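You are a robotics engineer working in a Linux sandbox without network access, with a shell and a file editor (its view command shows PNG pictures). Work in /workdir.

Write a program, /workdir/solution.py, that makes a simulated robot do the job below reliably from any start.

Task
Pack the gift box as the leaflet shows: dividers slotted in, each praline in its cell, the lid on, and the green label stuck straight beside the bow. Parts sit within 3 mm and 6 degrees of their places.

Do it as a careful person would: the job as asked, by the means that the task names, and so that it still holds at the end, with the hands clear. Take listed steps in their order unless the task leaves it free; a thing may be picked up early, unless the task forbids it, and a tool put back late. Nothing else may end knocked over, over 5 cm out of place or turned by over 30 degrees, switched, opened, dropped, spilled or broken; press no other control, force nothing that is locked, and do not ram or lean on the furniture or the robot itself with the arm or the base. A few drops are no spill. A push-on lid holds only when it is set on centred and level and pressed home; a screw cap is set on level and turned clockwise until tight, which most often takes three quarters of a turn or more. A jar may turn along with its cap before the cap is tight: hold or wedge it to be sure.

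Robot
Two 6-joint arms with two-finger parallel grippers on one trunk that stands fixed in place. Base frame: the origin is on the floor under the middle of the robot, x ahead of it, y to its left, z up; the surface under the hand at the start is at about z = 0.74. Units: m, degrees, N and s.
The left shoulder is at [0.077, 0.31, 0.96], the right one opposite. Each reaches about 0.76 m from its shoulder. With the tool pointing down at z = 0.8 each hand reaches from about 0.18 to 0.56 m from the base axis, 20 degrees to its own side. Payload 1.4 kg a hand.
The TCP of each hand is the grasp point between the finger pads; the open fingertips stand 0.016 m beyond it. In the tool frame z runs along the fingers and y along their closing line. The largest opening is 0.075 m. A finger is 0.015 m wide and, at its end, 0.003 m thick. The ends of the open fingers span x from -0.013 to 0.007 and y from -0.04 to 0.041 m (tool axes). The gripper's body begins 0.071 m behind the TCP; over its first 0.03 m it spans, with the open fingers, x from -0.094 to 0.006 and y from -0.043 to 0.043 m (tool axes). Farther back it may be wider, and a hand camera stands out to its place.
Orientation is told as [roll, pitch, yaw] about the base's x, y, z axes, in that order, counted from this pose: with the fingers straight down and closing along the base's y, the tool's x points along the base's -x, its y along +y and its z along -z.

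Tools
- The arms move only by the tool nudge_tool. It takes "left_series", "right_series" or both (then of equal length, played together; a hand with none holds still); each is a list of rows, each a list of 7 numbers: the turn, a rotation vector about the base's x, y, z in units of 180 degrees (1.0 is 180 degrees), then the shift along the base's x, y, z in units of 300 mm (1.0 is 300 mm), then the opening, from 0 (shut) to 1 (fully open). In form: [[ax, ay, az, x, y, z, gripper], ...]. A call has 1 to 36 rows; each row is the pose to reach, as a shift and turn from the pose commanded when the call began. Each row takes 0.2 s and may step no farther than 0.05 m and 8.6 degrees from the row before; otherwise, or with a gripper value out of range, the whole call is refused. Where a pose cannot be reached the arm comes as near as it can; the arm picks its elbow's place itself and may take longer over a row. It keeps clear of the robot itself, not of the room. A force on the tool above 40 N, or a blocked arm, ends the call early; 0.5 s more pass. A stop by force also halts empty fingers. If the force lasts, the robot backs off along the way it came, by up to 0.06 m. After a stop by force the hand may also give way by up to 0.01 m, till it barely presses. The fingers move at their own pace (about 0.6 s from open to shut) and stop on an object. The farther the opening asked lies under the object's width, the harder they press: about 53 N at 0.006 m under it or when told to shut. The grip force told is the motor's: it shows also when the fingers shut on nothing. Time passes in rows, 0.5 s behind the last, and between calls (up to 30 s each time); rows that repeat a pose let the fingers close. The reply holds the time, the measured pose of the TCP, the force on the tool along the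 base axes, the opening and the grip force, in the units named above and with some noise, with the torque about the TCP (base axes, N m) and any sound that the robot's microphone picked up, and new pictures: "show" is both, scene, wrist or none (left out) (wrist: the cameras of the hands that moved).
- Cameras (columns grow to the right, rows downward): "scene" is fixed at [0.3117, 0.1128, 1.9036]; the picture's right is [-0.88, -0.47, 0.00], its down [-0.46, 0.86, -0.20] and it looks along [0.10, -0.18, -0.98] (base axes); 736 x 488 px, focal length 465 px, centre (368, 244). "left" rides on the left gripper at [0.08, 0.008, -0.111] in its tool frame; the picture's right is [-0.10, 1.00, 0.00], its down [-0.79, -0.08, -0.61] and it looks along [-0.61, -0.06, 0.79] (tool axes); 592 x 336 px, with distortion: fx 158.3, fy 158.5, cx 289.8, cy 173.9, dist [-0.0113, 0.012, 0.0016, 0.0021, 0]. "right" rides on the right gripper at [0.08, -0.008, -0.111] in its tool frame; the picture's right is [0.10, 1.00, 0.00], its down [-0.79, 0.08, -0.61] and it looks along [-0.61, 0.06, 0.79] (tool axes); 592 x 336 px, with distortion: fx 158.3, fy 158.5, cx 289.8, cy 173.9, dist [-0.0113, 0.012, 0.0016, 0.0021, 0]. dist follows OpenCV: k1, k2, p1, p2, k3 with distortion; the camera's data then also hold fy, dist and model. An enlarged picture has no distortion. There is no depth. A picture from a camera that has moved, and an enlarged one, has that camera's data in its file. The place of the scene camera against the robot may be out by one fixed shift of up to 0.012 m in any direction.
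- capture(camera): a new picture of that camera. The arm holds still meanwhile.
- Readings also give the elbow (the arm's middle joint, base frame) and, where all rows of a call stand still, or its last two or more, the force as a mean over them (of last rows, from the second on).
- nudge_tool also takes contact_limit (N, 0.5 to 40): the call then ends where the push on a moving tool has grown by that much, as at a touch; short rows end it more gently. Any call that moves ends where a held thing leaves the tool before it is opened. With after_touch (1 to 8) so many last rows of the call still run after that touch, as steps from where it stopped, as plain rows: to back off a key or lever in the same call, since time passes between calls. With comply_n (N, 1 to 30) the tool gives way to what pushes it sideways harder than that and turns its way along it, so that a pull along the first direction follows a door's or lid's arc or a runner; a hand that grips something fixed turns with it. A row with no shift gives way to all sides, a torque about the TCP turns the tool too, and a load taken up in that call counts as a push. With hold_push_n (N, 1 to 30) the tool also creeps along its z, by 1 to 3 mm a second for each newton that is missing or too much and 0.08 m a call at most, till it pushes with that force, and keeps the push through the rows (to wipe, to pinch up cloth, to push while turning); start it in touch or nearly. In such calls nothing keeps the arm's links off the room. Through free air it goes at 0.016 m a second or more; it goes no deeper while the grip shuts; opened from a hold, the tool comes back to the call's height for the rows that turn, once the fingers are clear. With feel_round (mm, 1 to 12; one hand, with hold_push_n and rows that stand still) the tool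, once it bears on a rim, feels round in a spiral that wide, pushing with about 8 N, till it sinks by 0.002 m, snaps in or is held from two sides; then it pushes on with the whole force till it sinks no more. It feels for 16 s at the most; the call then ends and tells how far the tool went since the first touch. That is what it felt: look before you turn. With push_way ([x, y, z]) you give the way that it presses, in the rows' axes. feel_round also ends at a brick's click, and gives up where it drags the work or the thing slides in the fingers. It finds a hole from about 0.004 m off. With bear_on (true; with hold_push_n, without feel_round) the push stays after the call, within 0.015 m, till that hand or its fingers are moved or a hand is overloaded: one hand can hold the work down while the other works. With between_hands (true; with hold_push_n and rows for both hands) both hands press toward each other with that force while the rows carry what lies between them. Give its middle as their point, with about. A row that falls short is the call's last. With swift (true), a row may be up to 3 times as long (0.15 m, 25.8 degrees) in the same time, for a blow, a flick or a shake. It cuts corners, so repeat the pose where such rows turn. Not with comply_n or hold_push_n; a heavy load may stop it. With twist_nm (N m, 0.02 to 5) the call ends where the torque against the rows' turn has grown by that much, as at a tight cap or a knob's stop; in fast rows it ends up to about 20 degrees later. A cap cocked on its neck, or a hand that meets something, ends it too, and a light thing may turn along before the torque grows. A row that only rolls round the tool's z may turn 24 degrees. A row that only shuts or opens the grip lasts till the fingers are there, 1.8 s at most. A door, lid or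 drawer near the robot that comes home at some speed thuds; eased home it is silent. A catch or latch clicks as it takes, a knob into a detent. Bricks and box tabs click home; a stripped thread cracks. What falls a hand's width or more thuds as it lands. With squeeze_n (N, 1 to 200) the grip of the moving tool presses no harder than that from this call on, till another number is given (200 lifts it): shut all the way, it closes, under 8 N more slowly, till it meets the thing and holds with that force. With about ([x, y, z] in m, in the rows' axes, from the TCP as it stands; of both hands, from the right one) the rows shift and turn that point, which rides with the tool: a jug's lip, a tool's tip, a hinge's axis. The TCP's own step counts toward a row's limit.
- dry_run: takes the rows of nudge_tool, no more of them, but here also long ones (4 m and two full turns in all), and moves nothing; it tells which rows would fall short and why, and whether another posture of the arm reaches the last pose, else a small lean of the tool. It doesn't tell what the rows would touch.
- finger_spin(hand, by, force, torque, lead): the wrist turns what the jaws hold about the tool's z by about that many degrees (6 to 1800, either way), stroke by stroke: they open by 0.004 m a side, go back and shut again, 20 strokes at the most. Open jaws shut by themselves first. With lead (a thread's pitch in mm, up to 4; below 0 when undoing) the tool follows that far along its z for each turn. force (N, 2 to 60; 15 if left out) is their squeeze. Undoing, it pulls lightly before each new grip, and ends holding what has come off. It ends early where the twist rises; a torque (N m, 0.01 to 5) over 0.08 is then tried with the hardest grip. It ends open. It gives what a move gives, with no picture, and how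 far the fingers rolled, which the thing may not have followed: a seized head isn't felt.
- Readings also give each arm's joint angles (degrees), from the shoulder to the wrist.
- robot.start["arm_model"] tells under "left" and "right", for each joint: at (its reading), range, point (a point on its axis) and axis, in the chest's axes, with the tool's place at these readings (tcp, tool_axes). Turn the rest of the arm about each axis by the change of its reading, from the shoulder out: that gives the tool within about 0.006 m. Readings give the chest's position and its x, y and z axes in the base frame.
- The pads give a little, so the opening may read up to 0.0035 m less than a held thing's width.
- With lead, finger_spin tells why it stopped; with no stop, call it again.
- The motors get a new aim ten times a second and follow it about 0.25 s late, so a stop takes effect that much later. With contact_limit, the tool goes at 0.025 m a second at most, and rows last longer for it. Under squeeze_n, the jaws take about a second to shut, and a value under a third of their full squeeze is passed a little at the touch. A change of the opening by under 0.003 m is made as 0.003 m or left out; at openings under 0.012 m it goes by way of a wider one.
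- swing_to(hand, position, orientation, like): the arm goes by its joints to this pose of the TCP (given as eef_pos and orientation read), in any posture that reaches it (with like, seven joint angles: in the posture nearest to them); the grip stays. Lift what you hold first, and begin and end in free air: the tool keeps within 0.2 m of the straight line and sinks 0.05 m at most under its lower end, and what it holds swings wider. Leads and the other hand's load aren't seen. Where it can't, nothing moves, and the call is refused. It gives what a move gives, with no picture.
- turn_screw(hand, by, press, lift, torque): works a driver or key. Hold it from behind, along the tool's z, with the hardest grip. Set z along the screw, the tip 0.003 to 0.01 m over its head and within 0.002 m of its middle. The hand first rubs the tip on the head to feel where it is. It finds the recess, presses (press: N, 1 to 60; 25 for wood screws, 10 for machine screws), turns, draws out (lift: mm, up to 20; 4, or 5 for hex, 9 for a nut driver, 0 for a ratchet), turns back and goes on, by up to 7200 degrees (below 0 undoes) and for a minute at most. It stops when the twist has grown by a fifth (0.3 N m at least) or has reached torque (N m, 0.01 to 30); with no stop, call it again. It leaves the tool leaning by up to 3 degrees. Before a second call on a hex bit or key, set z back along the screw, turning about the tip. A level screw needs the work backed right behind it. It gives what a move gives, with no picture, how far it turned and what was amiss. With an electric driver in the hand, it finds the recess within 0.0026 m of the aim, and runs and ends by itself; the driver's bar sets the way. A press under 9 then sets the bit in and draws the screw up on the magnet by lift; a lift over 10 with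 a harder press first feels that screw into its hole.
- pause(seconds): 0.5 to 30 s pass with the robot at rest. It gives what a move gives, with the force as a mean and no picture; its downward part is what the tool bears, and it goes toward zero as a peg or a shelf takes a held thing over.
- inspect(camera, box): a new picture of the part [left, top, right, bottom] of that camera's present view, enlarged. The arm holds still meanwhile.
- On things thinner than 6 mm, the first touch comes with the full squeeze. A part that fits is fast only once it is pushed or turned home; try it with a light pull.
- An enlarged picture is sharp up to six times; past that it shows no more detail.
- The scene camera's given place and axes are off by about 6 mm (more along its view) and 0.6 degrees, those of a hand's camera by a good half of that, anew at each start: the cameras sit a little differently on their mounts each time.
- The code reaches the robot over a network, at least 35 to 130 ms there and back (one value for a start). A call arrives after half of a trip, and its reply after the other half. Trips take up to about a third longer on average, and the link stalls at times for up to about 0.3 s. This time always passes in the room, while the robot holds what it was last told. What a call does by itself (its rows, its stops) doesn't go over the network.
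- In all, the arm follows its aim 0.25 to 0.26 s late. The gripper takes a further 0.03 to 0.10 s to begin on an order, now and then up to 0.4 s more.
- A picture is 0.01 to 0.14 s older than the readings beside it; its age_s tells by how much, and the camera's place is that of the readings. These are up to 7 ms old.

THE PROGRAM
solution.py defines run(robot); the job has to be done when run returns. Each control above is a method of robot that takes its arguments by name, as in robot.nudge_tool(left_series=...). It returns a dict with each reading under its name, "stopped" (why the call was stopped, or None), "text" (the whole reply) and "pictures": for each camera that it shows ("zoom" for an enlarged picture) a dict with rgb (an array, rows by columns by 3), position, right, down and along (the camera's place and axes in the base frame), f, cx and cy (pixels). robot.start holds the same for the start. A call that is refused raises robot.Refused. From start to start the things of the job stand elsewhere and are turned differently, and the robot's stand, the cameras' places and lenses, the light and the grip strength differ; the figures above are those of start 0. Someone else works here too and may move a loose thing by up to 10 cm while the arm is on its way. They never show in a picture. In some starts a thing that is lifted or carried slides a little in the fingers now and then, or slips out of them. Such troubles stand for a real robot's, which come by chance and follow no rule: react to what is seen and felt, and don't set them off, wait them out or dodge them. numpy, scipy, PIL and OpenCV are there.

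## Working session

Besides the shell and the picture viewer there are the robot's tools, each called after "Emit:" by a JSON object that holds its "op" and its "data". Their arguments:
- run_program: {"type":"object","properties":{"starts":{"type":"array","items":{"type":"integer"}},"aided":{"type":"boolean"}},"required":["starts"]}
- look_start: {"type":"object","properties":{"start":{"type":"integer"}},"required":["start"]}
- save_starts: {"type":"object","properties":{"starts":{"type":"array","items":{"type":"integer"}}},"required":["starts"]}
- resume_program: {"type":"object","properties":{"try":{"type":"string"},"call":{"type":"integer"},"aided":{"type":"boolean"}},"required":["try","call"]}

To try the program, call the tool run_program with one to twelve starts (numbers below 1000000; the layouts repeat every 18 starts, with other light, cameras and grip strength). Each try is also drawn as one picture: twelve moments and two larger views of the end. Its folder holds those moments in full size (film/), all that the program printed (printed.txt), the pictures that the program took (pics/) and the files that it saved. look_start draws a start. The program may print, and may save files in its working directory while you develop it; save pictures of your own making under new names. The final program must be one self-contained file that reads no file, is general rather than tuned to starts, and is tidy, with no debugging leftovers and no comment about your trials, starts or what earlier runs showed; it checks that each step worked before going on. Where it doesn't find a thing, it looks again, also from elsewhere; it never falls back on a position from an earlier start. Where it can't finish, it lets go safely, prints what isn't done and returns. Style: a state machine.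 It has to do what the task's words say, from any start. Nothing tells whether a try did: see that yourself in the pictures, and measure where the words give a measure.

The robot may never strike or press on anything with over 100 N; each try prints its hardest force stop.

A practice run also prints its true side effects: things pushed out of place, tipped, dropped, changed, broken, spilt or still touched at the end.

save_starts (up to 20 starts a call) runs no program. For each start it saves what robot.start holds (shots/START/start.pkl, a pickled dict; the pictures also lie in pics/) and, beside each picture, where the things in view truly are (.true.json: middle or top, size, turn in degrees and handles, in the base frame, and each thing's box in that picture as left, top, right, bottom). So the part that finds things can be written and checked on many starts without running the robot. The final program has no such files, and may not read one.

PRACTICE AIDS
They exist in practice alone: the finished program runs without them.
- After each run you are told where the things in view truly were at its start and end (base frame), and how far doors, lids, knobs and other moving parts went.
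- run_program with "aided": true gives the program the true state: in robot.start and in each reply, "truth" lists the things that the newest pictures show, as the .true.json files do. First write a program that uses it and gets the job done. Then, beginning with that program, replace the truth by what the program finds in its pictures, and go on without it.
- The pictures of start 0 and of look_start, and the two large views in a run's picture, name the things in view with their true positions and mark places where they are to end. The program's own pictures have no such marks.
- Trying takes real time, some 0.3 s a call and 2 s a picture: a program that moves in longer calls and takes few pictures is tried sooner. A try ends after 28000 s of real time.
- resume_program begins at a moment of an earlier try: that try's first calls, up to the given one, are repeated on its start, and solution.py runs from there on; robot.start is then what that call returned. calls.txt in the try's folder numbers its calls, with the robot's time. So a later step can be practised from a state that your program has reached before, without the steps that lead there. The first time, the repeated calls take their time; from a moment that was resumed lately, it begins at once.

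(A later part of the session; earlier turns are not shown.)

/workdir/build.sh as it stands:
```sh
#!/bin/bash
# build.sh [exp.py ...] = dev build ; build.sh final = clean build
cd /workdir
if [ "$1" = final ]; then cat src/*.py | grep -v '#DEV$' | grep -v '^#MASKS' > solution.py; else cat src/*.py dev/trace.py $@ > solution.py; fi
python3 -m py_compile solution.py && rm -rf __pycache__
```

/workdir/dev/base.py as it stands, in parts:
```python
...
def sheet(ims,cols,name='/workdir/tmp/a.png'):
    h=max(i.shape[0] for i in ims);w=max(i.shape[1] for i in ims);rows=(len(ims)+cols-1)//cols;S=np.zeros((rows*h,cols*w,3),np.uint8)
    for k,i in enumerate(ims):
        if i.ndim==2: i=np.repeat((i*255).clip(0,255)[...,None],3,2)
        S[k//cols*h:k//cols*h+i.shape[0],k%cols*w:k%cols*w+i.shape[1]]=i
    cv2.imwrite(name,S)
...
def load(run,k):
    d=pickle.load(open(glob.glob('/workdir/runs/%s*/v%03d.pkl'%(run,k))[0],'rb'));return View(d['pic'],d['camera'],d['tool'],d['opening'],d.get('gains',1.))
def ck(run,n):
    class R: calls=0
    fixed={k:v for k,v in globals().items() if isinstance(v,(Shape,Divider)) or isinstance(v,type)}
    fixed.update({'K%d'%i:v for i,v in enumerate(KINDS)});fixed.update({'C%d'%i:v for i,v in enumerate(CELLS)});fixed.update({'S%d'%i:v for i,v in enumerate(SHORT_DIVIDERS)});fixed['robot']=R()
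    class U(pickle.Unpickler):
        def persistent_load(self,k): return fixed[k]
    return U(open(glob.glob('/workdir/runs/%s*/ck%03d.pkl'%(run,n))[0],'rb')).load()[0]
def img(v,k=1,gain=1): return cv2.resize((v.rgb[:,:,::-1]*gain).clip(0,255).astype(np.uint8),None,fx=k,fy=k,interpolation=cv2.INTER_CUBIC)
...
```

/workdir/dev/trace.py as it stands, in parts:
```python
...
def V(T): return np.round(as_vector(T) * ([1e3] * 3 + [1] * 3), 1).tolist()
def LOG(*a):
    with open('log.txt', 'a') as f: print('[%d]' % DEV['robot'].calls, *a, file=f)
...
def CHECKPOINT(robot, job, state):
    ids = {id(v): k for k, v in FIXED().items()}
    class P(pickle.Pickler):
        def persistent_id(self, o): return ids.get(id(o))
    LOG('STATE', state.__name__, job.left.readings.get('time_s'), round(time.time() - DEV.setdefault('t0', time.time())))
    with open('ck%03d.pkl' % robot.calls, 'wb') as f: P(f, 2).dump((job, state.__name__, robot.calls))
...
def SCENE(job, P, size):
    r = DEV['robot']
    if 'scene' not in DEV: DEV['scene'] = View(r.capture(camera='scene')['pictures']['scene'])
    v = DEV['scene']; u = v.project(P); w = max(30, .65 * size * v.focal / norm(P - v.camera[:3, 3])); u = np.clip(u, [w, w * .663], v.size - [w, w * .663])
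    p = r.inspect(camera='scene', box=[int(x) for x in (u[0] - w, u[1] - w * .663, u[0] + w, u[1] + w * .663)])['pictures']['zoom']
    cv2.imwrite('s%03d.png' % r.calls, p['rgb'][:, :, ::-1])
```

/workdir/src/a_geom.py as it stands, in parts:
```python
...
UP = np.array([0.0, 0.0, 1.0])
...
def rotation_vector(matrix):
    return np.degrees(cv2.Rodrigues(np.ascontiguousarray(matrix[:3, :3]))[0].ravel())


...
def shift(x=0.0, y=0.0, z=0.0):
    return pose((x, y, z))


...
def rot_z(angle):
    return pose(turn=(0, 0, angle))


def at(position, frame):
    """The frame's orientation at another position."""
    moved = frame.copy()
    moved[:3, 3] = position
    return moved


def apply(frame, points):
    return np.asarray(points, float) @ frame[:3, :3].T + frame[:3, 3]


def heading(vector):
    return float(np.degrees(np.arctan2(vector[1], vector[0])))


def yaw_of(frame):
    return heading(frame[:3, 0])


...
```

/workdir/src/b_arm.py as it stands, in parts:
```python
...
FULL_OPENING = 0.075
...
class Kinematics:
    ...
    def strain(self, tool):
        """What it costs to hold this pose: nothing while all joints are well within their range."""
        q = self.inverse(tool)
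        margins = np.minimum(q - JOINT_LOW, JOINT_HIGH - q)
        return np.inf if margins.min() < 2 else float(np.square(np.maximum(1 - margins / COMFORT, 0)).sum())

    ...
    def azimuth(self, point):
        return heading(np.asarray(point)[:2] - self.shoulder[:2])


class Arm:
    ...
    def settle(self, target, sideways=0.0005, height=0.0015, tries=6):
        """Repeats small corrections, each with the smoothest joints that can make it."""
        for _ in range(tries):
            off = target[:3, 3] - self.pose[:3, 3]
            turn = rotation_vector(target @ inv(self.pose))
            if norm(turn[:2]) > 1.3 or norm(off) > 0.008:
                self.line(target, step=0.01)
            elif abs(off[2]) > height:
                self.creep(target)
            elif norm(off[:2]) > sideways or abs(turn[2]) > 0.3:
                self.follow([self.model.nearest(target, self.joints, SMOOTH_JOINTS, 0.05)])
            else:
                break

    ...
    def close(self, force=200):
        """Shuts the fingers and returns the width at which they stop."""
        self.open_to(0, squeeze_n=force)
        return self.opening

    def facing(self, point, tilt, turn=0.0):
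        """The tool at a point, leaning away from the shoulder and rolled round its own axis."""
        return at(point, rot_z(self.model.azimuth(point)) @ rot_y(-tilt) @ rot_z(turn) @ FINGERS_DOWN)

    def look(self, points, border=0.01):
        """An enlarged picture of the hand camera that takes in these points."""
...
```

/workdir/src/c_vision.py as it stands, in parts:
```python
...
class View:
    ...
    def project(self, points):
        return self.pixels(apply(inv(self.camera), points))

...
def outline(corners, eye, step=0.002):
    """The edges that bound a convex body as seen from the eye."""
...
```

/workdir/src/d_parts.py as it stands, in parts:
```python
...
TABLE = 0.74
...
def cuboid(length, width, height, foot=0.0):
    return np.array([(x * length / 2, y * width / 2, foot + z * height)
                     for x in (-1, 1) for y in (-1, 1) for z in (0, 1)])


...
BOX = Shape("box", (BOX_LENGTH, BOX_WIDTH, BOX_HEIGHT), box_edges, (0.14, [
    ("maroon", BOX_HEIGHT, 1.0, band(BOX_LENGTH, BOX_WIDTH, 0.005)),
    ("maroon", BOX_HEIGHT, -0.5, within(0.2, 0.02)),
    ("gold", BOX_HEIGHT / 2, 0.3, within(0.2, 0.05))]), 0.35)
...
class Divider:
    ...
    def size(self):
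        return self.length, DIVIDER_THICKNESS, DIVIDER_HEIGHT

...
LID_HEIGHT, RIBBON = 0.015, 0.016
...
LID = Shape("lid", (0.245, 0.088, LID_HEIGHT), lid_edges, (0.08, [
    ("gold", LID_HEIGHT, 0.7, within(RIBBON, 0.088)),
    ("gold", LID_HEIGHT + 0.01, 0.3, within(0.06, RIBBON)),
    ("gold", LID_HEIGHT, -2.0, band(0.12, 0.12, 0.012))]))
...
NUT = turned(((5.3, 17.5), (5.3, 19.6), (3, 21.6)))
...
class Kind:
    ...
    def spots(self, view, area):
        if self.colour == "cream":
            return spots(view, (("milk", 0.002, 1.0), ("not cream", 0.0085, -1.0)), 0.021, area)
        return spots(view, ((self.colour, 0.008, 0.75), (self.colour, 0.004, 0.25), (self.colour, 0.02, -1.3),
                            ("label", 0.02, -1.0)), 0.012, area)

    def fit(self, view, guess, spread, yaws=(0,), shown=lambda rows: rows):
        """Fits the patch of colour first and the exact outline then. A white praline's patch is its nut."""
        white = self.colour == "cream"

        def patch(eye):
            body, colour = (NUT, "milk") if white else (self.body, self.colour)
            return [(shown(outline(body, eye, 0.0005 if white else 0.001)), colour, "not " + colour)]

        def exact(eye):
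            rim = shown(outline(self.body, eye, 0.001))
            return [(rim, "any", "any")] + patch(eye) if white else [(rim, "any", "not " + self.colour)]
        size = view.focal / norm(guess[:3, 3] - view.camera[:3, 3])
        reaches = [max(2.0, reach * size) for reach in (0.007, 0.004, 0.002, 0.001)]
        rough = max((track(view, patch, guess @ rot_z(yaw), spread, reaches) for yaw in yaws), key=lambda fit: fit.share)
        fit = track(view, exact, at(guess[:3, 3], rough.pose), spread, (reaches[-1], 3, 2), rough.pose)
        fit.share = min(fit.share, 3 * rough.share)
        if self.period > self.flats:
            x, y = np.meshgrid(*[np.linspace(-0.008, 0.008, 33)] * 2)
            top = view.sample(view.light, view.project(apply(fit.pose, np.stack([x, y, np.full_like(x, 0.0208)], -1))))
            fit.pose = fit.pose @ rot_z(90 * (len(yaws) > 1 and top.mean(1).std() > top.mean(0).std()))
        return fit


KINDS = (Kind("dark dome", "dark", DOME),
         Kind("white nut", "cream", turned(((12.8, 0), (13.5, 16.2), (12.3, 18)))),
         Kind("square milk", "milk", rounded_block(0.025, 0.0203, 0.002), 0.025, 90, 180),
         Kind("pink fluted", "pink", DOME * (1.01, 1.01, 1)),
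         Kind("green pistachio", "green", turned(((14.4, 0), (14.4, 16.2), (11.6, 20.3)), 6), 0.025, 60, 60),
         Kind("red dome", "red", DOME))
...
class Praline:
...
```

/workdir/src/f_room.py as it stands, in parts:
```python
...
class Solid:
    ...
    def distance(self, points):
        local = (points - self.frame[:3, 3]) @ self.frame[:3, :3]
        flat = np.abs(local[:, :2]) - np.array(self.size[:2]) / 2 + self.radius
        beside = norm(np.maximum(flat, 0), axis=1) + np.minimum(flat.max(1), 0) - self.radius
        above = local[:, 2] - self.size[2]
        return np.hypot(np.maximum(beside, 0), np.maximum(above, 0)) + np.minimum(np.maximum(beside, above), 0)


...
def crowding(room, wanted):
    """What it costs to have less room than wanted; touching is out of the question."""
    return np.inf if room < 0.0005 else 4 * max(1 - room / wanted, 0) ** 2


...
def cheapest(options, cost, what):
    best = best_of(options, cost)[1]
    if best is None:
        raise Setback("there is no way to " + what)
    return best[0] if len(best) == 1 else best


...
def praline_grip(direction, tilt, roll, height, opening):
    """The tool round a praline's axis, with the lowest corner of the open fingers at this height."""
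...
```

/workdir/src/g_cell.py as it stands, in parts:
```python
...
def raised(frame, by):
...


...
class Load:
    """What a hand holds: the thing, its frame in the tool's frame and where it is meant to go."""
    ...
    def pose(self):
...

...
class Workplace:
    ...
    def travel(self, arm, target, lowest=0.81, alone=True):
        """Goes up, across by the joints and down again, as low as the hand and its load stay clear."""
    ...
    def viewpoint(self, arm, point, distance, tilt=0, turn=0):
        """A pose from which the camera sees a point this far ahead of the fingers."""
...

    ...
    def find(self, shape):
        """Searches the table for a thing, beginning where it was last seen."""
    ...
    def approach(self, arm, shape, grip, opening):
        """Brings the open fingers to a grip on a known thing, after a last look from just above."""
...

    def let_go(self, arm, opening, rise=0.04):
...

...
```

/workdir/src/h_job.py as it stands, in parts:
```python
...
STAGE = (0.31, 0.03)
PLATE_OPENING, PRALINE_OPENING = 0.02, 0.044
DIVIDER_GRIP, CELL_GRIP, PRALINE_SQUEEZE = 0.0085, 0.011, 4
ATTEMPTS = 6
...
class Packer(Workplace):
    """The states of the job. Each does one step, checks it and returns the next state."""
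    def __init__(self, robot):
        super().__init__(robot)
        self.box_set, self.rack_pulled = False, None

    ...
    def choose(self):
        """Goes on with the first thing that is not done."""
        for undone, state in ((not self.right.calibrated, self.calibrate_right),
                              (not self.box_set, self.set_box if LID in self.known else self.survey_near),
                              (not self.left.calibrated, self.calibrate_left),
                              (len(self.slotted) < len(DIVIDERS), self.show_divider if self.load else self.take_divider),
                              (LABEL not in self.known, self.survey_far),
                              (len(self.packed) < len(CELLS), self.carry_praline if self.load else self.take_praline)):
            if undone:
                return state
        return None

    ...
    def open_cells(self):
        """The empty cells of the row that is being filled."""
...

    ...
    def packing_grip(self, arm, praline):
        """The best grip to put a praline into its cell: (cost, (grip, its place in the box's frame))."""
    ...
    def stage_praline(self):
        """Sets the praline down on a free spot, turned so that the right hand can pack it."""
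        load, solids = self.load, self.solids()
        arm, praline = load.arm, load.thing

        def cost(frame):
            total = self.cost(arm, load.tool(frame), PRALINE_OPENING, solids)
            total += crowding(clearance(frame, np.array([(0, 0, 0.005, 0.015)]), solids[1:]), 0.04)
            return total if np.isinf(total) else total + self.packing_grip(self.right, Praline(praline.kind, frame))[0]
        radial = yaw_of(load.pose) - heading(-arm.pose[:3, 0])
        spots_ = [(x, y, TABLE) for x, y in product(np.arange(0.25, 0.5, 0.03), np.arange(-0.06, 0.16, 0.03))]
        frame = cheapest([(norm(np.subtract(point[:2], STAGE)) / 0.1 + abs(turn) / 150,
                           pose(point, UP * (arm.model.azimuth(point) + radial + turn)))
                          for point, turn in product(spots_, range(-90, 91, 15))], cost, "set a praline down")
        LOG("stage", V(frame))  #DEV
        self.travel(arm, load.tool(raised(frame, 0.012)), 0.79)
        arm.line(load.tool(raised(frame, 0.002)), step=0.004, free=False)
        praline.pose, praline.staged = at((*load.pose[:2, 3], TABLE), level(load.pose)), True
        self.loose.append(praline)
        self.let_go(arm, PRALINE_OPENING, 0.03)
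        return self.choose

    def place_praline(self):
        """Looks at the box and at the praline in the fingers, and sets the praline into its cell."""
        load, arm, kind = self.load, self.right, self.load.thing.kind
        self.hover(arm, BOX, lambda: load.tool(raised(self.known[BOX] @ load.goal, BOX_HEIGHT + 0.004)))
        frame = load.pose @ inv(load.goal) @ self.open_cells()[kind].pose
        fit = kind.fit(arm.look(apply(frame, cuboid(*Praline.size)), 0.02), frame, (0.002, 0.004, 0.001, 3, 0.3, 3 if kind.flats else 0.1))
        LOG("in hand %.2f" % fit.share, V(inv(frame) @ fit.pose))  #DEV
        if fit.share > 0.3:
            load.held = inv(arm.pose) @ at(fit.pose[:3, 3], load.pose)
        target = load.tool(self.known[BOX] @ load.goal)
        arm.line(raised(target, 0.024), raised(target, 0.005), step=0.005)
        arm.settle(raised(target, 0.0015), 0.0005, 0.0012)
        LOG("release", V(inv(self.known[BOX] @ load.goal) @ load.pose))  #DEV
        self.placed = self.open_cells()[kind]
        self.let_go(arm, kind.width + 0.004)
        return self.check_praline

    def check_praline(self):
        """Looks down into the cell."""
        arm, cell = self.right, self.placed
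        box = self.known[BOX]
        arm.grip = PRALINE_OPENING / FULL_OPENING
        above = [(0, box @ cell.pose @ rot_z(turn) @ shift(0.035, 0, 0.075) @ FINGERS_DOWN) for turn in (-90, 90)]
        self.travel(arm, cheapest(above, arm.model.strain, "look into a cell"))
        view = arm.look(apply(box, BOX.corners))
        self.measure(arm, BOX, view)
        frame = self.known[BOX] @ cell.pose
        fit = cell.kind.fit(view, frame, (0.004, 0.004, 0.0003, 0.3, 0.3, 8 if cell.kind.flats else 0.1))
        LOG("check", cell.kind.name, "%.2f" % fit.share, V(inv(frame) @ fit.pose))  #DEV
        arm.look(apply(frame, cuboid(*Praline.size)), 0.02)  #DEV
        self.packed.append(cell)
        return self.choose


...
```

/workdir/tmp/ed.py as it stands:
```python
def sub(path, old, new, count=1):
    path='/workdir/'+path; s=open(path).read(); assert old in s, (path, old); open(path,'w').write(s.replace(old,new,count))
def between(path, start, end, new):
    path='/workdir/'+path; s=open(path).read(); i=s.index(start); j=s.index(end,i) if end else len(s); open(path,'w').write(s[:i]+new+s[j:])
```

View /workdir/runs/022_start21/film.png

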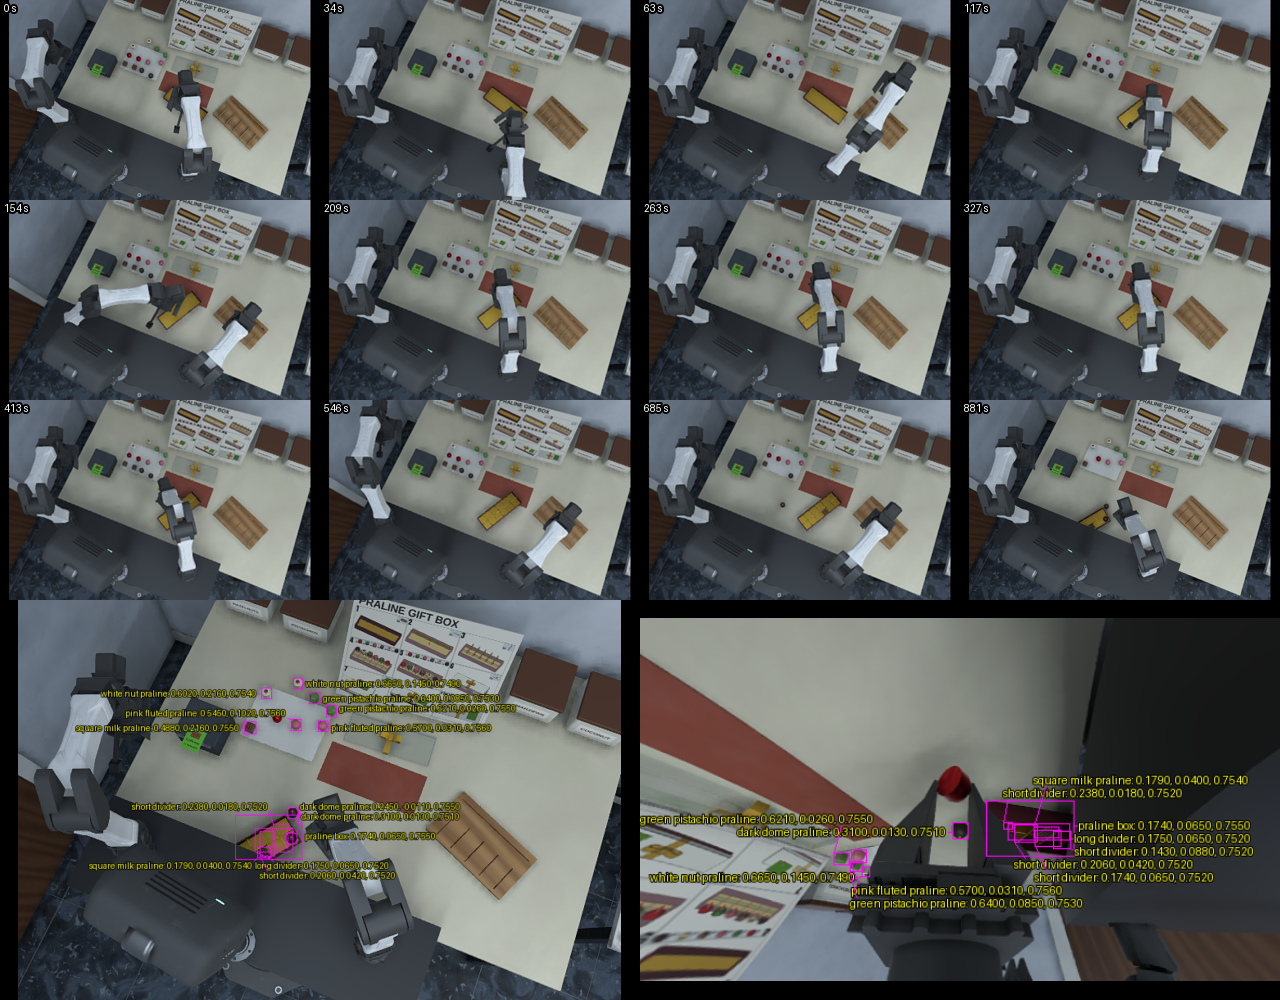

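```bash
cd /workdir; cat > tmp/x.py <<'E'
exec(open('/workdir/dev/base.py').read())
for n in (217,227,248,258,270):
    j=ck('022_start21',n); r=j.left.readings; print(n,[r[a+'_'+k] for a in('left','right') for k in('opening','finger_force')])
sheet([img(load('022_start21',k)) for k in (229,230,241,242,261,272)],2)
E
python3 tmp/x.py; for s in 21 23 44; do echo $s; grep -E "height|pull|pinch|calibrated|shown" runs/022_start$s/log.txt | awk '/height/{printf "%s ", $5; next} /pinch/{printf "p%s ",$3; next} /shown/{printf "| s%s,%s ",$3,$4; next} {print}' ; echo; done
```

```text
217 [0.0236, 8.4, 0.0084, 0.0]
227 [0.0436, 0.0, 0.0236, 6.8]
248 [0.024, 6.7, 0.0436, 0.1]
258 [0.044, 0.1, 0.023, 6.6]
270 [0.044, 0.0, 0.0294, 0.0]
21
[19] calibrated right [-0.01  0.93 -0.16 -1.85  0.15 -0.6 ] [390.7, -181.0, 740.0, 0.0, 0.0, 73.8] 1.1
p0.002 [56] calibrated left [ 0.3   0.68  0.16 -1.11  2.6  -3.21] [354.2, -160.1, 740.0, 0.0, 0.0, 150.2] 1.5
p0.0012 | s0.81,0.86 2.3, 0.5, p0.0012 | s0.80,0.83 4.9, 0.3, p0.0012 | s0.82,0.84 4.1, 0.6, p0.0012 | s0.82,0.86 3.2, -0.3, p0.0012 | s0.81,0.83 4.4, 0.9, p0.0012 | s0.80,0.84 4.0, 0.3, p0.0236 p0.0236 p0.024 p0.023 p0.0238 p0.024 p0.0276 
23
[19] calibrated right [ 0.01  0.91  1.03  4.14 -1.14  0.88] [383.9, -74.4, 740.0, 0.0, 0.0, -54.3] 1.6
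p0.0023 [55] calibrated left [ 0.85  0.83  0.4  -0.88  1.73 -2.69] [338.9, -163.5, 740.0, 0.0, 0.0, 150.2] 1.5
p0.0012 | s0.85,0.72 3.1, 0.9, p0.0012 | s0.76,0.80 3.4, 0.3, p0.0012 | s0.76,0.80 2.9, -0.0, p0.0012 | s0.77,0.79 1.9, 0.3, p0.0012 | s0.76,0.79 2.6, 0.8, p0.0012 | s0.80,0.82 1.4, 0.3, p0.0238 p0.0238 p0.0254 p0.0234 p0.0242 
44
[19] calibrated right [-0.    1.    0.38  0.22  1.15 -0.16] [388.4, -138.3, 740.0, 0.0, 0.0, 57.8] 0.8
p0.0021 [57] calibrated left [0.43 0.74 0.88 1.23 0.32 2.79] [356.7, -160.7, 740.0, 0.0, 0.0, 150.4] 3.4
p0.001 | s0.81,0.84 3.8, 1.9, p0.0014 | s0.77,0.82 3.9, 0.8, p0.0014 | s0.76,0.86 5.5, 1.4, p0.001 | s0.81,0.84 3.6, 2.5, p0.0014 | s0.77,0.83 4.2, 0.5, p0.001 | s0.82,0.84 3.1, 1.6, p0.0238 p0.0238 p0.0241 p0.0238 p0.0238 p0.0241 p0.0234 
```

View /workdir/tmp/a.png

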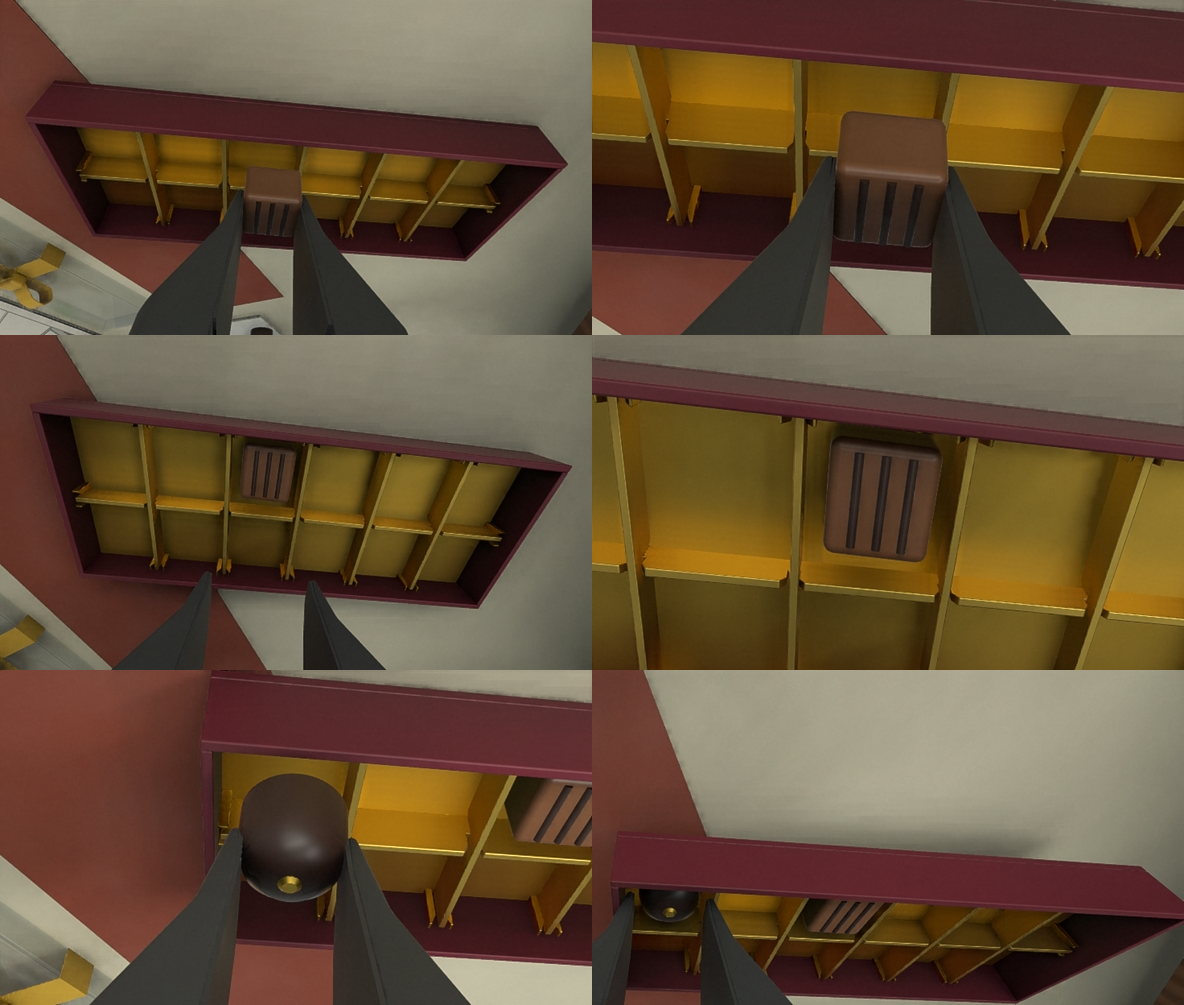

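```bash
cd /workdir
grep -E "praline |in hand|check " runs/022_start44/log.txt runs/022_start23/log.txt | grep -v STATE | cut -c10-120 | head -40; cat > tmp/x.py <<'E'
exec(open('/workdir/dev/base.py').read())
import re
ims=[]
for run in ('022_start44','022_start23','022_start21'):
  for line in open('runs/%s/log.txt'%run):
    m=re.match(r'\[(\d+)\] praline (\w+ \w+) (\d) ([\d.]+) (\[.*\])',line)
    if m and 'square' in m[2]:
        v=load(run,int(m[1])); x=eval(m[5]); T=pose(np.array(x[:3])/1e3,x[3:]); kind=KINDS[2]
        mk=np.zeros(v.u.shape,np.uint8); cv2.fillConvexPoly(mk,cv2.convexHull(v.project(apply(T,kind.body)).astype(np.int32)),1); mk=cv2.erode(mk,np.ones((7,7)))>0
        print(run,m[1],m[3],m[4],*[np.percentile(a[mk],[10,30,50,70,90]) for a in (v.u,v.v,v.light)])
        ims.append(img(v)[:,128:464])
sheet(ims,4)
E
python3 tmp/x.py
```

```text
start44/log.txt:[226] praline square milk 1 0.96 [464.5, 281.7, 742.0, 1.2, 0.9, 138.0]
start44/log.txt:[228] praline square milk 1 0.95 [462.6, 279.5, 742.1, 1.6, -0.3, 139.1]
start44/log.txt:[240] praline square milk 0 0.00 [308.4, 29.8, 740.0, 0.0, -0.0, -138.7]
start44/log.txt:[242] SETBACK the square milk praline is not where it was
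start44/log.txt:[247] praline square milk 1 0.77 [409.0, 112.9, 737.1, 0.7, 0.4, 9.9]
start44/log.txt:[258] praline square milk 1 1.00 [314.2, 32.9, 736.9, 0.0, 0.7, -48.4]
start44/log.txt:[264] in hand 0.08 [1.1, -0.8, 0.7, -0.1, 0.0, 0.5]
start44/log.txt:[273] check square milk 0.90 [1.0, 2.0, 0.1, 0.0, -0.0, 0.2]
start44/log.txt:[277] praline dark dome 1 0.98 [486.1, 151.7, 741.8, -0.3, -0.1, 0.0]
start44/log.txt:[289] praline dark dome 1 1.00 [312.6, 34.3, 737.6, 0.1, 0.8, -28.2]
start44/log.txt:[296] in hand 0.85 [-0.6, -0.3, 0.7, -1.0, 0.0, 0.0]
start44/log.txt:[312] praline dark dome 1 0.93 [476.3, 96.1, 742.0, -0.3, -0.3, -0.0]
start44/log.txt:[323] praline dark dome 0 0.28 [309.8, 31.2, 739.9, 0.2, 0.7, -21.4]
start44/log.txt:[325] SETBACK the dark dome praline is not where it was
start44/log.txt:[330] praline dark dome 0 0.00 [344.5, 27.1, 740.4, -0.0, -0.0, -0.0]
start44/log.txt:[332] SETBACK the dark dome praline is not where it was
start44/log.txt:[336] praline red dome 1 0.94 [527.6, 256.8, 740.9, -0.1, 0.1, -0.0]
start44/log.txt:[348] praline red dome 0 0.19 [314.0, 29.7, 739.6, 0.1, 0.2, -58.0]
start44/log.txt:[350] SETBACK the red dome praline is not where it was
start44/log.txt:[354] praline red dome 0 0.29 [313.9, 31.0, 738.9, 0.1, -0.5, -58.0]
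start44/log.txt:[356] SETBACK the red dome praline is not where it was
start23/log.txt:[210] praline square milk 1 0.82 [451.6, 282.5, 740.1, 0.9, 0.4, 144.7]
start23/log.txt:[212] praline square milk 1 0.88 [451.7, 282.2, 739.7, 1.8, -1.0, 145.5]
start23/log.txt:[223] praline square milk 1 0.98 [315.7, 32.8, 737.7, -0.3, 0.8, -48.3]
start23/log.txt:[228] in hand 0.08 [-0.2, 0.2, 0.6, -0.8, -0.0, -0.3]
start23/log.txt:[236] check square milk 0.74 [-1.7, -0.1, 0.0, -0.0, 0.0, 0.4]
start23/log.txt:[240] praline dark dome 1 0.67 [440.2, 143.3, 739.1, 1.2, -0.0, -0.0]
start23/log.txt:[251] praline dark dome 1 0.99 [313.0, 31.7, 737.2, -0.4, 1.2, -24.7]
start23/log.txt:[257] in hand 0.74 [1.4, -0.4, 0.3, -1.2, -0.0, 0.0]
start23/log.txt:[273] praline dark dome 1 0.99 [446.3, 78.8, 740.9, -0.2, -0.4, -0.0]
start23/log.txt:[285] praline dark dome 1 0.11 [304.2, 27.1, 740.2, 0.2, 0.6, -17.2]
start23/log.txt:[287] SETBACK the dark dome praline is not where it was
start23/log.txt:[292] praline dark dome 0 0.03 [346.2, 29.8, 739.9, -0.1, 0.2, 0.0]
start23/log.txt:[294] SETBACK the dark dome praline is not where it was
start23/log.txt:[299] praline dark dome 1 0.13 [297.9, 7.9, 740.5, -0.1, 0.0, -0.0]
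start23/log.txt:[301] SETBACK the dark dome praline is not where it was
start23/log.txt:[306] praline dark dome 0 0.00 [292.8, 43.0, 739.5, -0.1, 0.1, 0.0]
start23/log.txt:[308] SETBACK the dark dome praline is not where it was
start23/log.txt:[313] praline dark dome 0 0.03 [279.3, 5.6, 740.3, -0.0, -0.0, -0.0]
start23/log.txt:[315] SETBACK the dark dome praline is not where it was
022_start44 226 1 0.96 [0.24 0.3  0.33 0.36 0.39] [-0.4  -0.36 -0.34 -0.29 -0.19] [0.2  0.31 0.32 0.35 0.45]
022_start44 228 1 0.95 [0.22 0.31 0.33 0.34 0.37] [-0.4  -0.38 -0.34 -0.27 -0.13] [0.21 0.3  0.31 0.32 0.35]
022_start44 240 0 0.00 [0.01 0.01 0.02 0.02 0.02] [-0.15 -0.14 -0.14 -0.13 -0.13] [0.72 0.74 0.76 0.8  0.84]
022_start44 247 1 0.77 [0.2  0.31 0.33 0.35 0.36] [-0.41 -0.38 -0.32 -0.27 -0.13] [0.32 0.36 0.38 0.4  0.45]
022_start44 258 1 1.00 [0.21 0.31 0.33 0.34 0.35] [-0.39 -0.37 -0.29 -0.25 -0.11] [0.27 0.33 0.34 0.37 0.4 ]
022_start23 210 1 0.82 [0.27 0.32 0.34 0.37 0.4 ] [-0.41 -0.38 -0.36 -0.33 -0.17] [0.24 0.34 0.36 0.39 0.45]
022_start23 212 1 0.88 [0.21 0.31 0.32 0.34 0.36] [-0.39 -0.37 -0.33 -0.26 -0.12] [0.23 0.3  0.31 0.33 0.36]
022_start23 223 1 0.98 [0.19 0.3  0.33 0.35 0.37] [-0.47 -0.43 -0.3  -0.24 -0.12] [0.25 0.31 0.32 0.33 0.38]
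022_start21 213 1 0.98 [0.24 0.31 0.33 0.35 0.38] [-0.35 -0.31 -0.3  -0.27 -0.14] [0.26 0.37 0.38 0.39 0.43]
022_start21 225 1 0.98 [0.26 0.33 0.34 0.35 0.37] [-0.36 -0.35 -0.33 -0.3  -0.16] [0.22 0.31 0.32 0.33 0.38]
```

View /workdir/tmp/a.png

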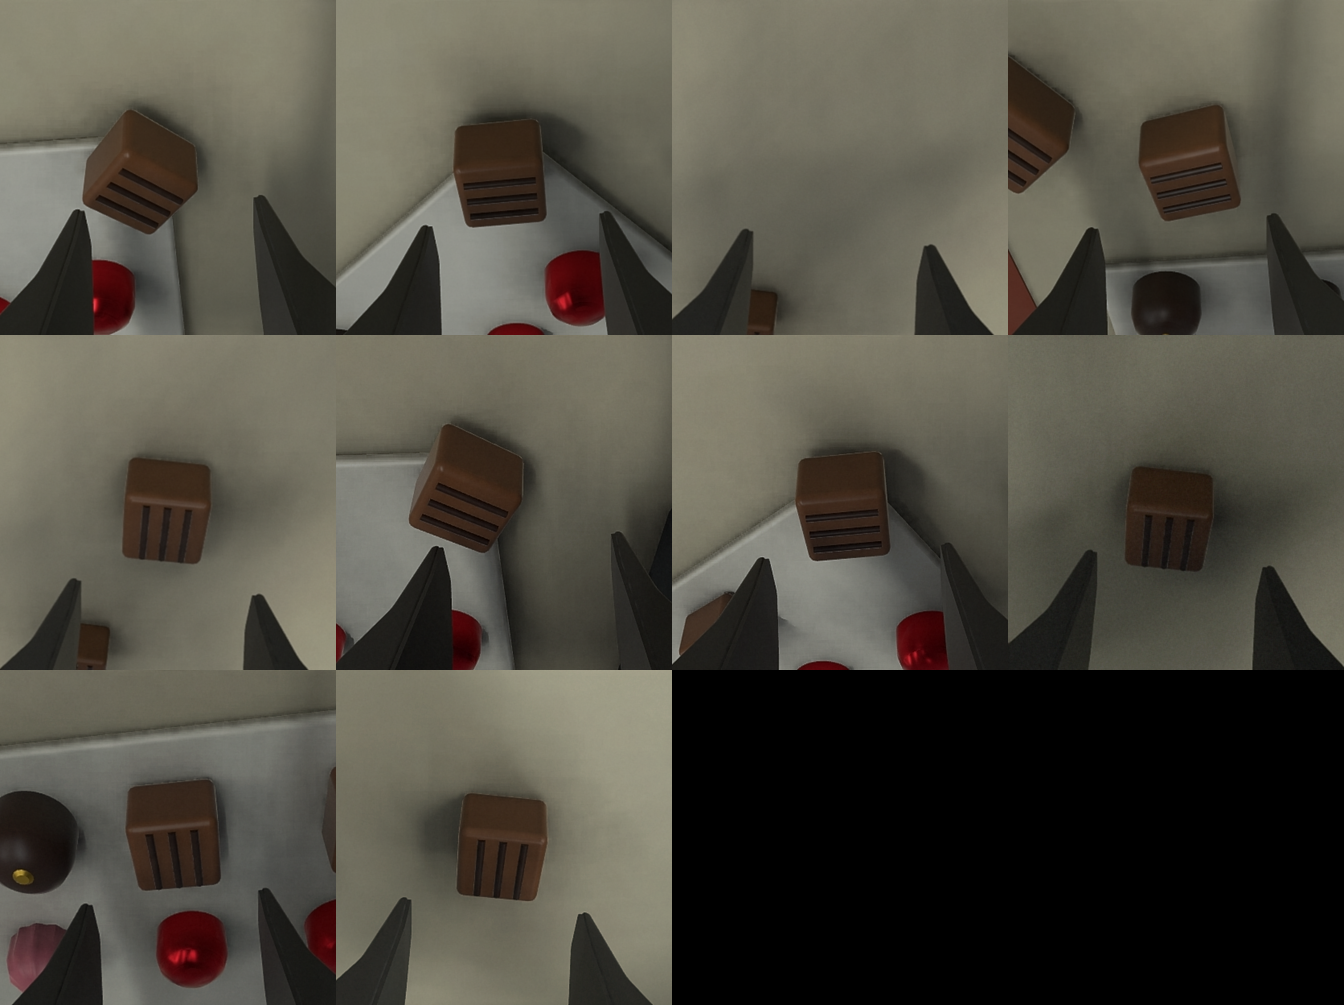

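```bash
cd /workdir; python3 - <<'E'
exec(open('/workdir/tmp/ed.py').read())
between('src/d_parts.py','    def fit(self, view','        size = view.focal','''    def fit(self, view, guess, spread, yaws=(0,), on_gold=False):
        """Fits the patch of colour first and the exact outline then. A white praline's patch is its nut."""
        white = self.colour == "cream"

        def patch(eye):
            if white:
                return [(outline(NUT, eye, 0.0005), "brown", "not brown")]
            return [(outline(self.body, eye, 0.001), *(("not gold", "gold") if on_gold else (self.colour, "not " + self.colour)))]

        def exact(eye):
            rim = outline(self.body, eye, 0.001)
            return [(rim, "any", "any")] + patch(eye) if white else [(rim, "any", "any" if on_gold else "not " + self.colour)]
''')
sub('src/c_vision.py','''    "cream":''','''    "brown": ((0.18, 0.7), (-0.6, -0.03)),
    "cream":''')
p='src/h_job.py'
sub(p,'0.0085, 0.011, 4','0.0085, 0.012, 3')
sub(p,'PLATE_OPENING, PRALINE_OPENING = 0.02, 0.044','PLATE_OPENING, PRALINE_OPENING, CELL_OPENING = 0.02, 0.044, 0.028')
between(p,'        def cost(frame):\n            total = self.cost(arm, load.tool','        LOG("stage"','''        def cost(frame):
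            total = self.cost(arm, load.tool(frame), PRALINE_OPENING, solids)
            return total if np.isinf(total) else total + self.packing_grip(self.right, Praline(praline.kind, frame))[0]
        radial = yaw_of(load.pose) - heading(-arm.pose[:3, 0])
        points = np.array([(x, y, TABLE) for x, y in product(np.arange(0.25, 0.5, 0.03), np.arange(-0.06, 0.16, 0.03))])
        rooms = np.min([solid.distance(points) for solid in solids[1:]], axis=0) - Praline.size[0] / 2
        frame = cheapest([(norm(point[:2] - STAGE) / 0.1 + crowding(room, 0.045) + abs(turn) / 100,
                           pose(point, UP * (arm.model.azimuth(point) + radial + turn)))
                          for point, room in zip(points, rooms) for turn in range(-90, 91, 15 if praline.kind.flats else 30)],
                         cost, "set a praline down")
''')
between(p,'        fit = kind.fit(arm.look(apply(frame','    def check_praline','''        fit = kind.fit(arm.look(apply(frame, cuboid(*Praline.size)), 0.02), frame,
                       (0.001, 0.004, 0.0007, 3, 0.3, 3 if kind.flats else 0.1), on_gold=True)
        LOG("in hand %.2f" % fit.share, V(inv(frame) @ fit.pose))  #DEV
        if fit.share > 0.3:
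            load.held = inv(arm.pose) @ at(fit.pose[:3, 3], load.pose)
        target = load.tool(raised(self.known[BOX] @ load.goal, 0.0035))
        arm.line(raised(target, 0.02), raised(target, 0.001), step=0.005)
        arm.settle(target, 0.0006, 0.0015)
        LOG("release", V(inv(self.known[BOX] @ load.goal) @ load.pose))  #DEV
        # A wider opening would wedge the fingers in the cell.
        self.placed = self.open_cells()[kind]
        self.let_go(arm, CELL_OPENING)
        return self.choose

''')
sub(p,'''        arm.grip = PRALINE_OPENING / FULL_OPENING
        above =''','''        above =''')
sub(p,'8 if cell.kind.flats else 0.1))\n        LOG("check"','8 if cell.kind.flats else 0.1), on_gold=True)\n        LOG("check"')
sub(p,'''        arm.look(apply(frame, cuboid(*Praline.size)), 0.02)  #DEV
        self.packed.append(cell)
''','''        self.packed.append(cell)
        self.placed = None
''')
sub(p,'self.box_set, self.rack_pulled = False, None','self.box_set, self.rack_pulled, self.placed = False, None, None')
sub(p,'''                              (len(self.packed) <''','''                              (self.placed, self.check_praline),
                              (len(self.packed) <''')
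sub('src/b_arm.py','''            turn = rotation_vector(target @ inv(self.pose))
''','''            turn = rotation_vector(target @ inv(self.pose))
            LOG("  settle", off * 1e3, turn)  #DEV
''')
E
cat > dev/e10.py <<'E'
def _lid(self):
    arm = self.right
    lid = self.find(LID)
    LOG('lid', V(lid))
    for tilt, turn, d in ((0, 0, .16), (0, 50, .12)):
        self.travel(arm, self.viewpoint(arm, lid[:3, 3], d, tilt, turn))
        arm.look(apply(lid, LID.corners)); arm.look(apply(lid, cuboid(.07, .09, .03)))
    solids = self.solids(LID)
    opts = [(tilt / 40, praline_grip(d, tilt, 0, LID_HEIGHT + .002, .07)) for d in (-90, 90) for tilt in range(0, 56, 3)]
    grip = cheapest(opts, lambda g: self.cost(arm, lid @ g, .075, solids), 'x')
    LOG('grip', V(grip))
    self.approach(arm, LID, grip, .075)
    arm.look(apply(lid, cuboid(.07, .09, .03)))
    LOG('width', arm.close(15), arm.readings['right_finger_force'])
    SCENE(self, lid[:3, 3] + UP * .02, .12)
    self.load = Load(arm, LID, inv(arm.pose) @ self.known[LID])
    arm.line(raised(arm.pose, .02), step=.004)
    SCENE(self, lid[:3, 3] + UP * .02, .26)
    LOG('width', arm.opening)
    box = self.known[BOX]
    tool = cheapest([(0, self.load.tool(raised(box @ rot_z(t), .045))) for t in (0, 180)], arm.model.strain, 'y')
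    LOG('strain', arm.model.strain(tool))
    self.travel(arm, tool)
    arm.look(apply(box, BOX.corners), .02)
    SCENE(self, box[:3, 3] + UP * .04, .26)
    eye = self.left
    self.travel(eye, eye.facing(box[:3, 3] + UP * .05, 35) @ shift(0.02, 0, -0.24), alone=False)
    eye.look(apply(box, cuboid(.25, .09, .06)))
    CHECKPOINT(DEV['robot'], self, self.choose)
Packer.choose = _lid
E
echo "/workdir/runs/018_start8/ck059.pkl choose" > dev/resume.txt; ./build.sh dev/e10.py
```

```text
(no output)
```

Emit:
{"op": "resume_program", "data": {"try": "018_start8", "call": 59}}

```text
start 8: the program ran to its end; ended at 216 s after 25 calls; force stops 0; side effects: gb lid is still touched; picture: runs/023_start8/film.png
truly, at the start (base frame, m): praline box middle [0.39, -0.141, 0.756], turned 58.0 degrees; long divider middle [0.587, -0.408, 0.752], turned -60.0 degrees; short divider middle [0.464, -0.364, 0.752], turned 30.0 degrees; short divider middle [0.49, -0.407, 0.752], turned 30.0 degrees; short divider middle [0.515, -0.45, 0.752], turned 30.0 degrees; short divider middle [0.54, -0.493, 0.752], turned 30.0 degrees; short divider middle [0.566, -0.536, 0.752], turned 30.0 degrees; dark dome praline middle [0.488, 0.151, 0.756], turned -90.0 degrees; dark dome praline middle [0.478, 0.096, 0.756], turned -87.0 degrees; white nut praline middle [0.666, 0.287, 0.749], turned 34.0 degrees; white nut praline middle [0.72, 0.213, 0.749], turned 92.0 degrees; square milk praline middle [0.466, 0.283, 0.755], turned -40.0 degrees; square milk praline middle [0.41, 0.111, 0.75], turned -170.0 degrees; pink fluted praline middle [0.577, 0.156, 0.756], turned 22.0 degrees; pink fluted praline middle [0.545, 0.094, 0.756], turned -90.0 degrees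; green pistachio praline middle [0.692, 0.114, 0.75], turned 154.0 degrees
truly, at the end (base frame, m): praline box middle [0.357, -0.161, 0.756], turned -29.0 degrees; long divider middle [0.587, -0.408, 0.752], turned -60.0 degrees; short divider middle [0.464, -0.364, 0.752], turned 30.0 degrees; short divider middle [0.49, -0.407, 0.752], turned 30.0 degrees; short divider middle [0.515, -0.45, 0.752], turned 30.0 degrees; short divider middle [0.54, -0.493, 0.752], turned 30.0 degrees; short divider middle [0.566, -0.536, 0.752], turned 30.0 degrees; dark dome praline middle [0.488, 0.151, 0.756], turned -90.0 degrees; dark dome praline middle [0.478, 0.096, 0.756], turned -87.0 degrees; white nut praline middle [0.666, 0.287, 0.749], turned 34.0 degrees; white nut praline middle [0.72, 0.213, 0.749], turned 92.0 degrees; square milk praline middle [0.466, 0.283, 0.755], turned -40.0 degrees; square milk praline middle [0.41, 0.111, 0.75], turned -170.0 degrees; pink fluted praline middle [0.577, 0.156, 0.756], turned 22.0 degrees; pink fluted praline middle [0.545, 0.094, 0.756], turned -90.0 degrees; green pistachio praline middle [0.692, 0.114, 0.75], turned 154.0 degrees
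```

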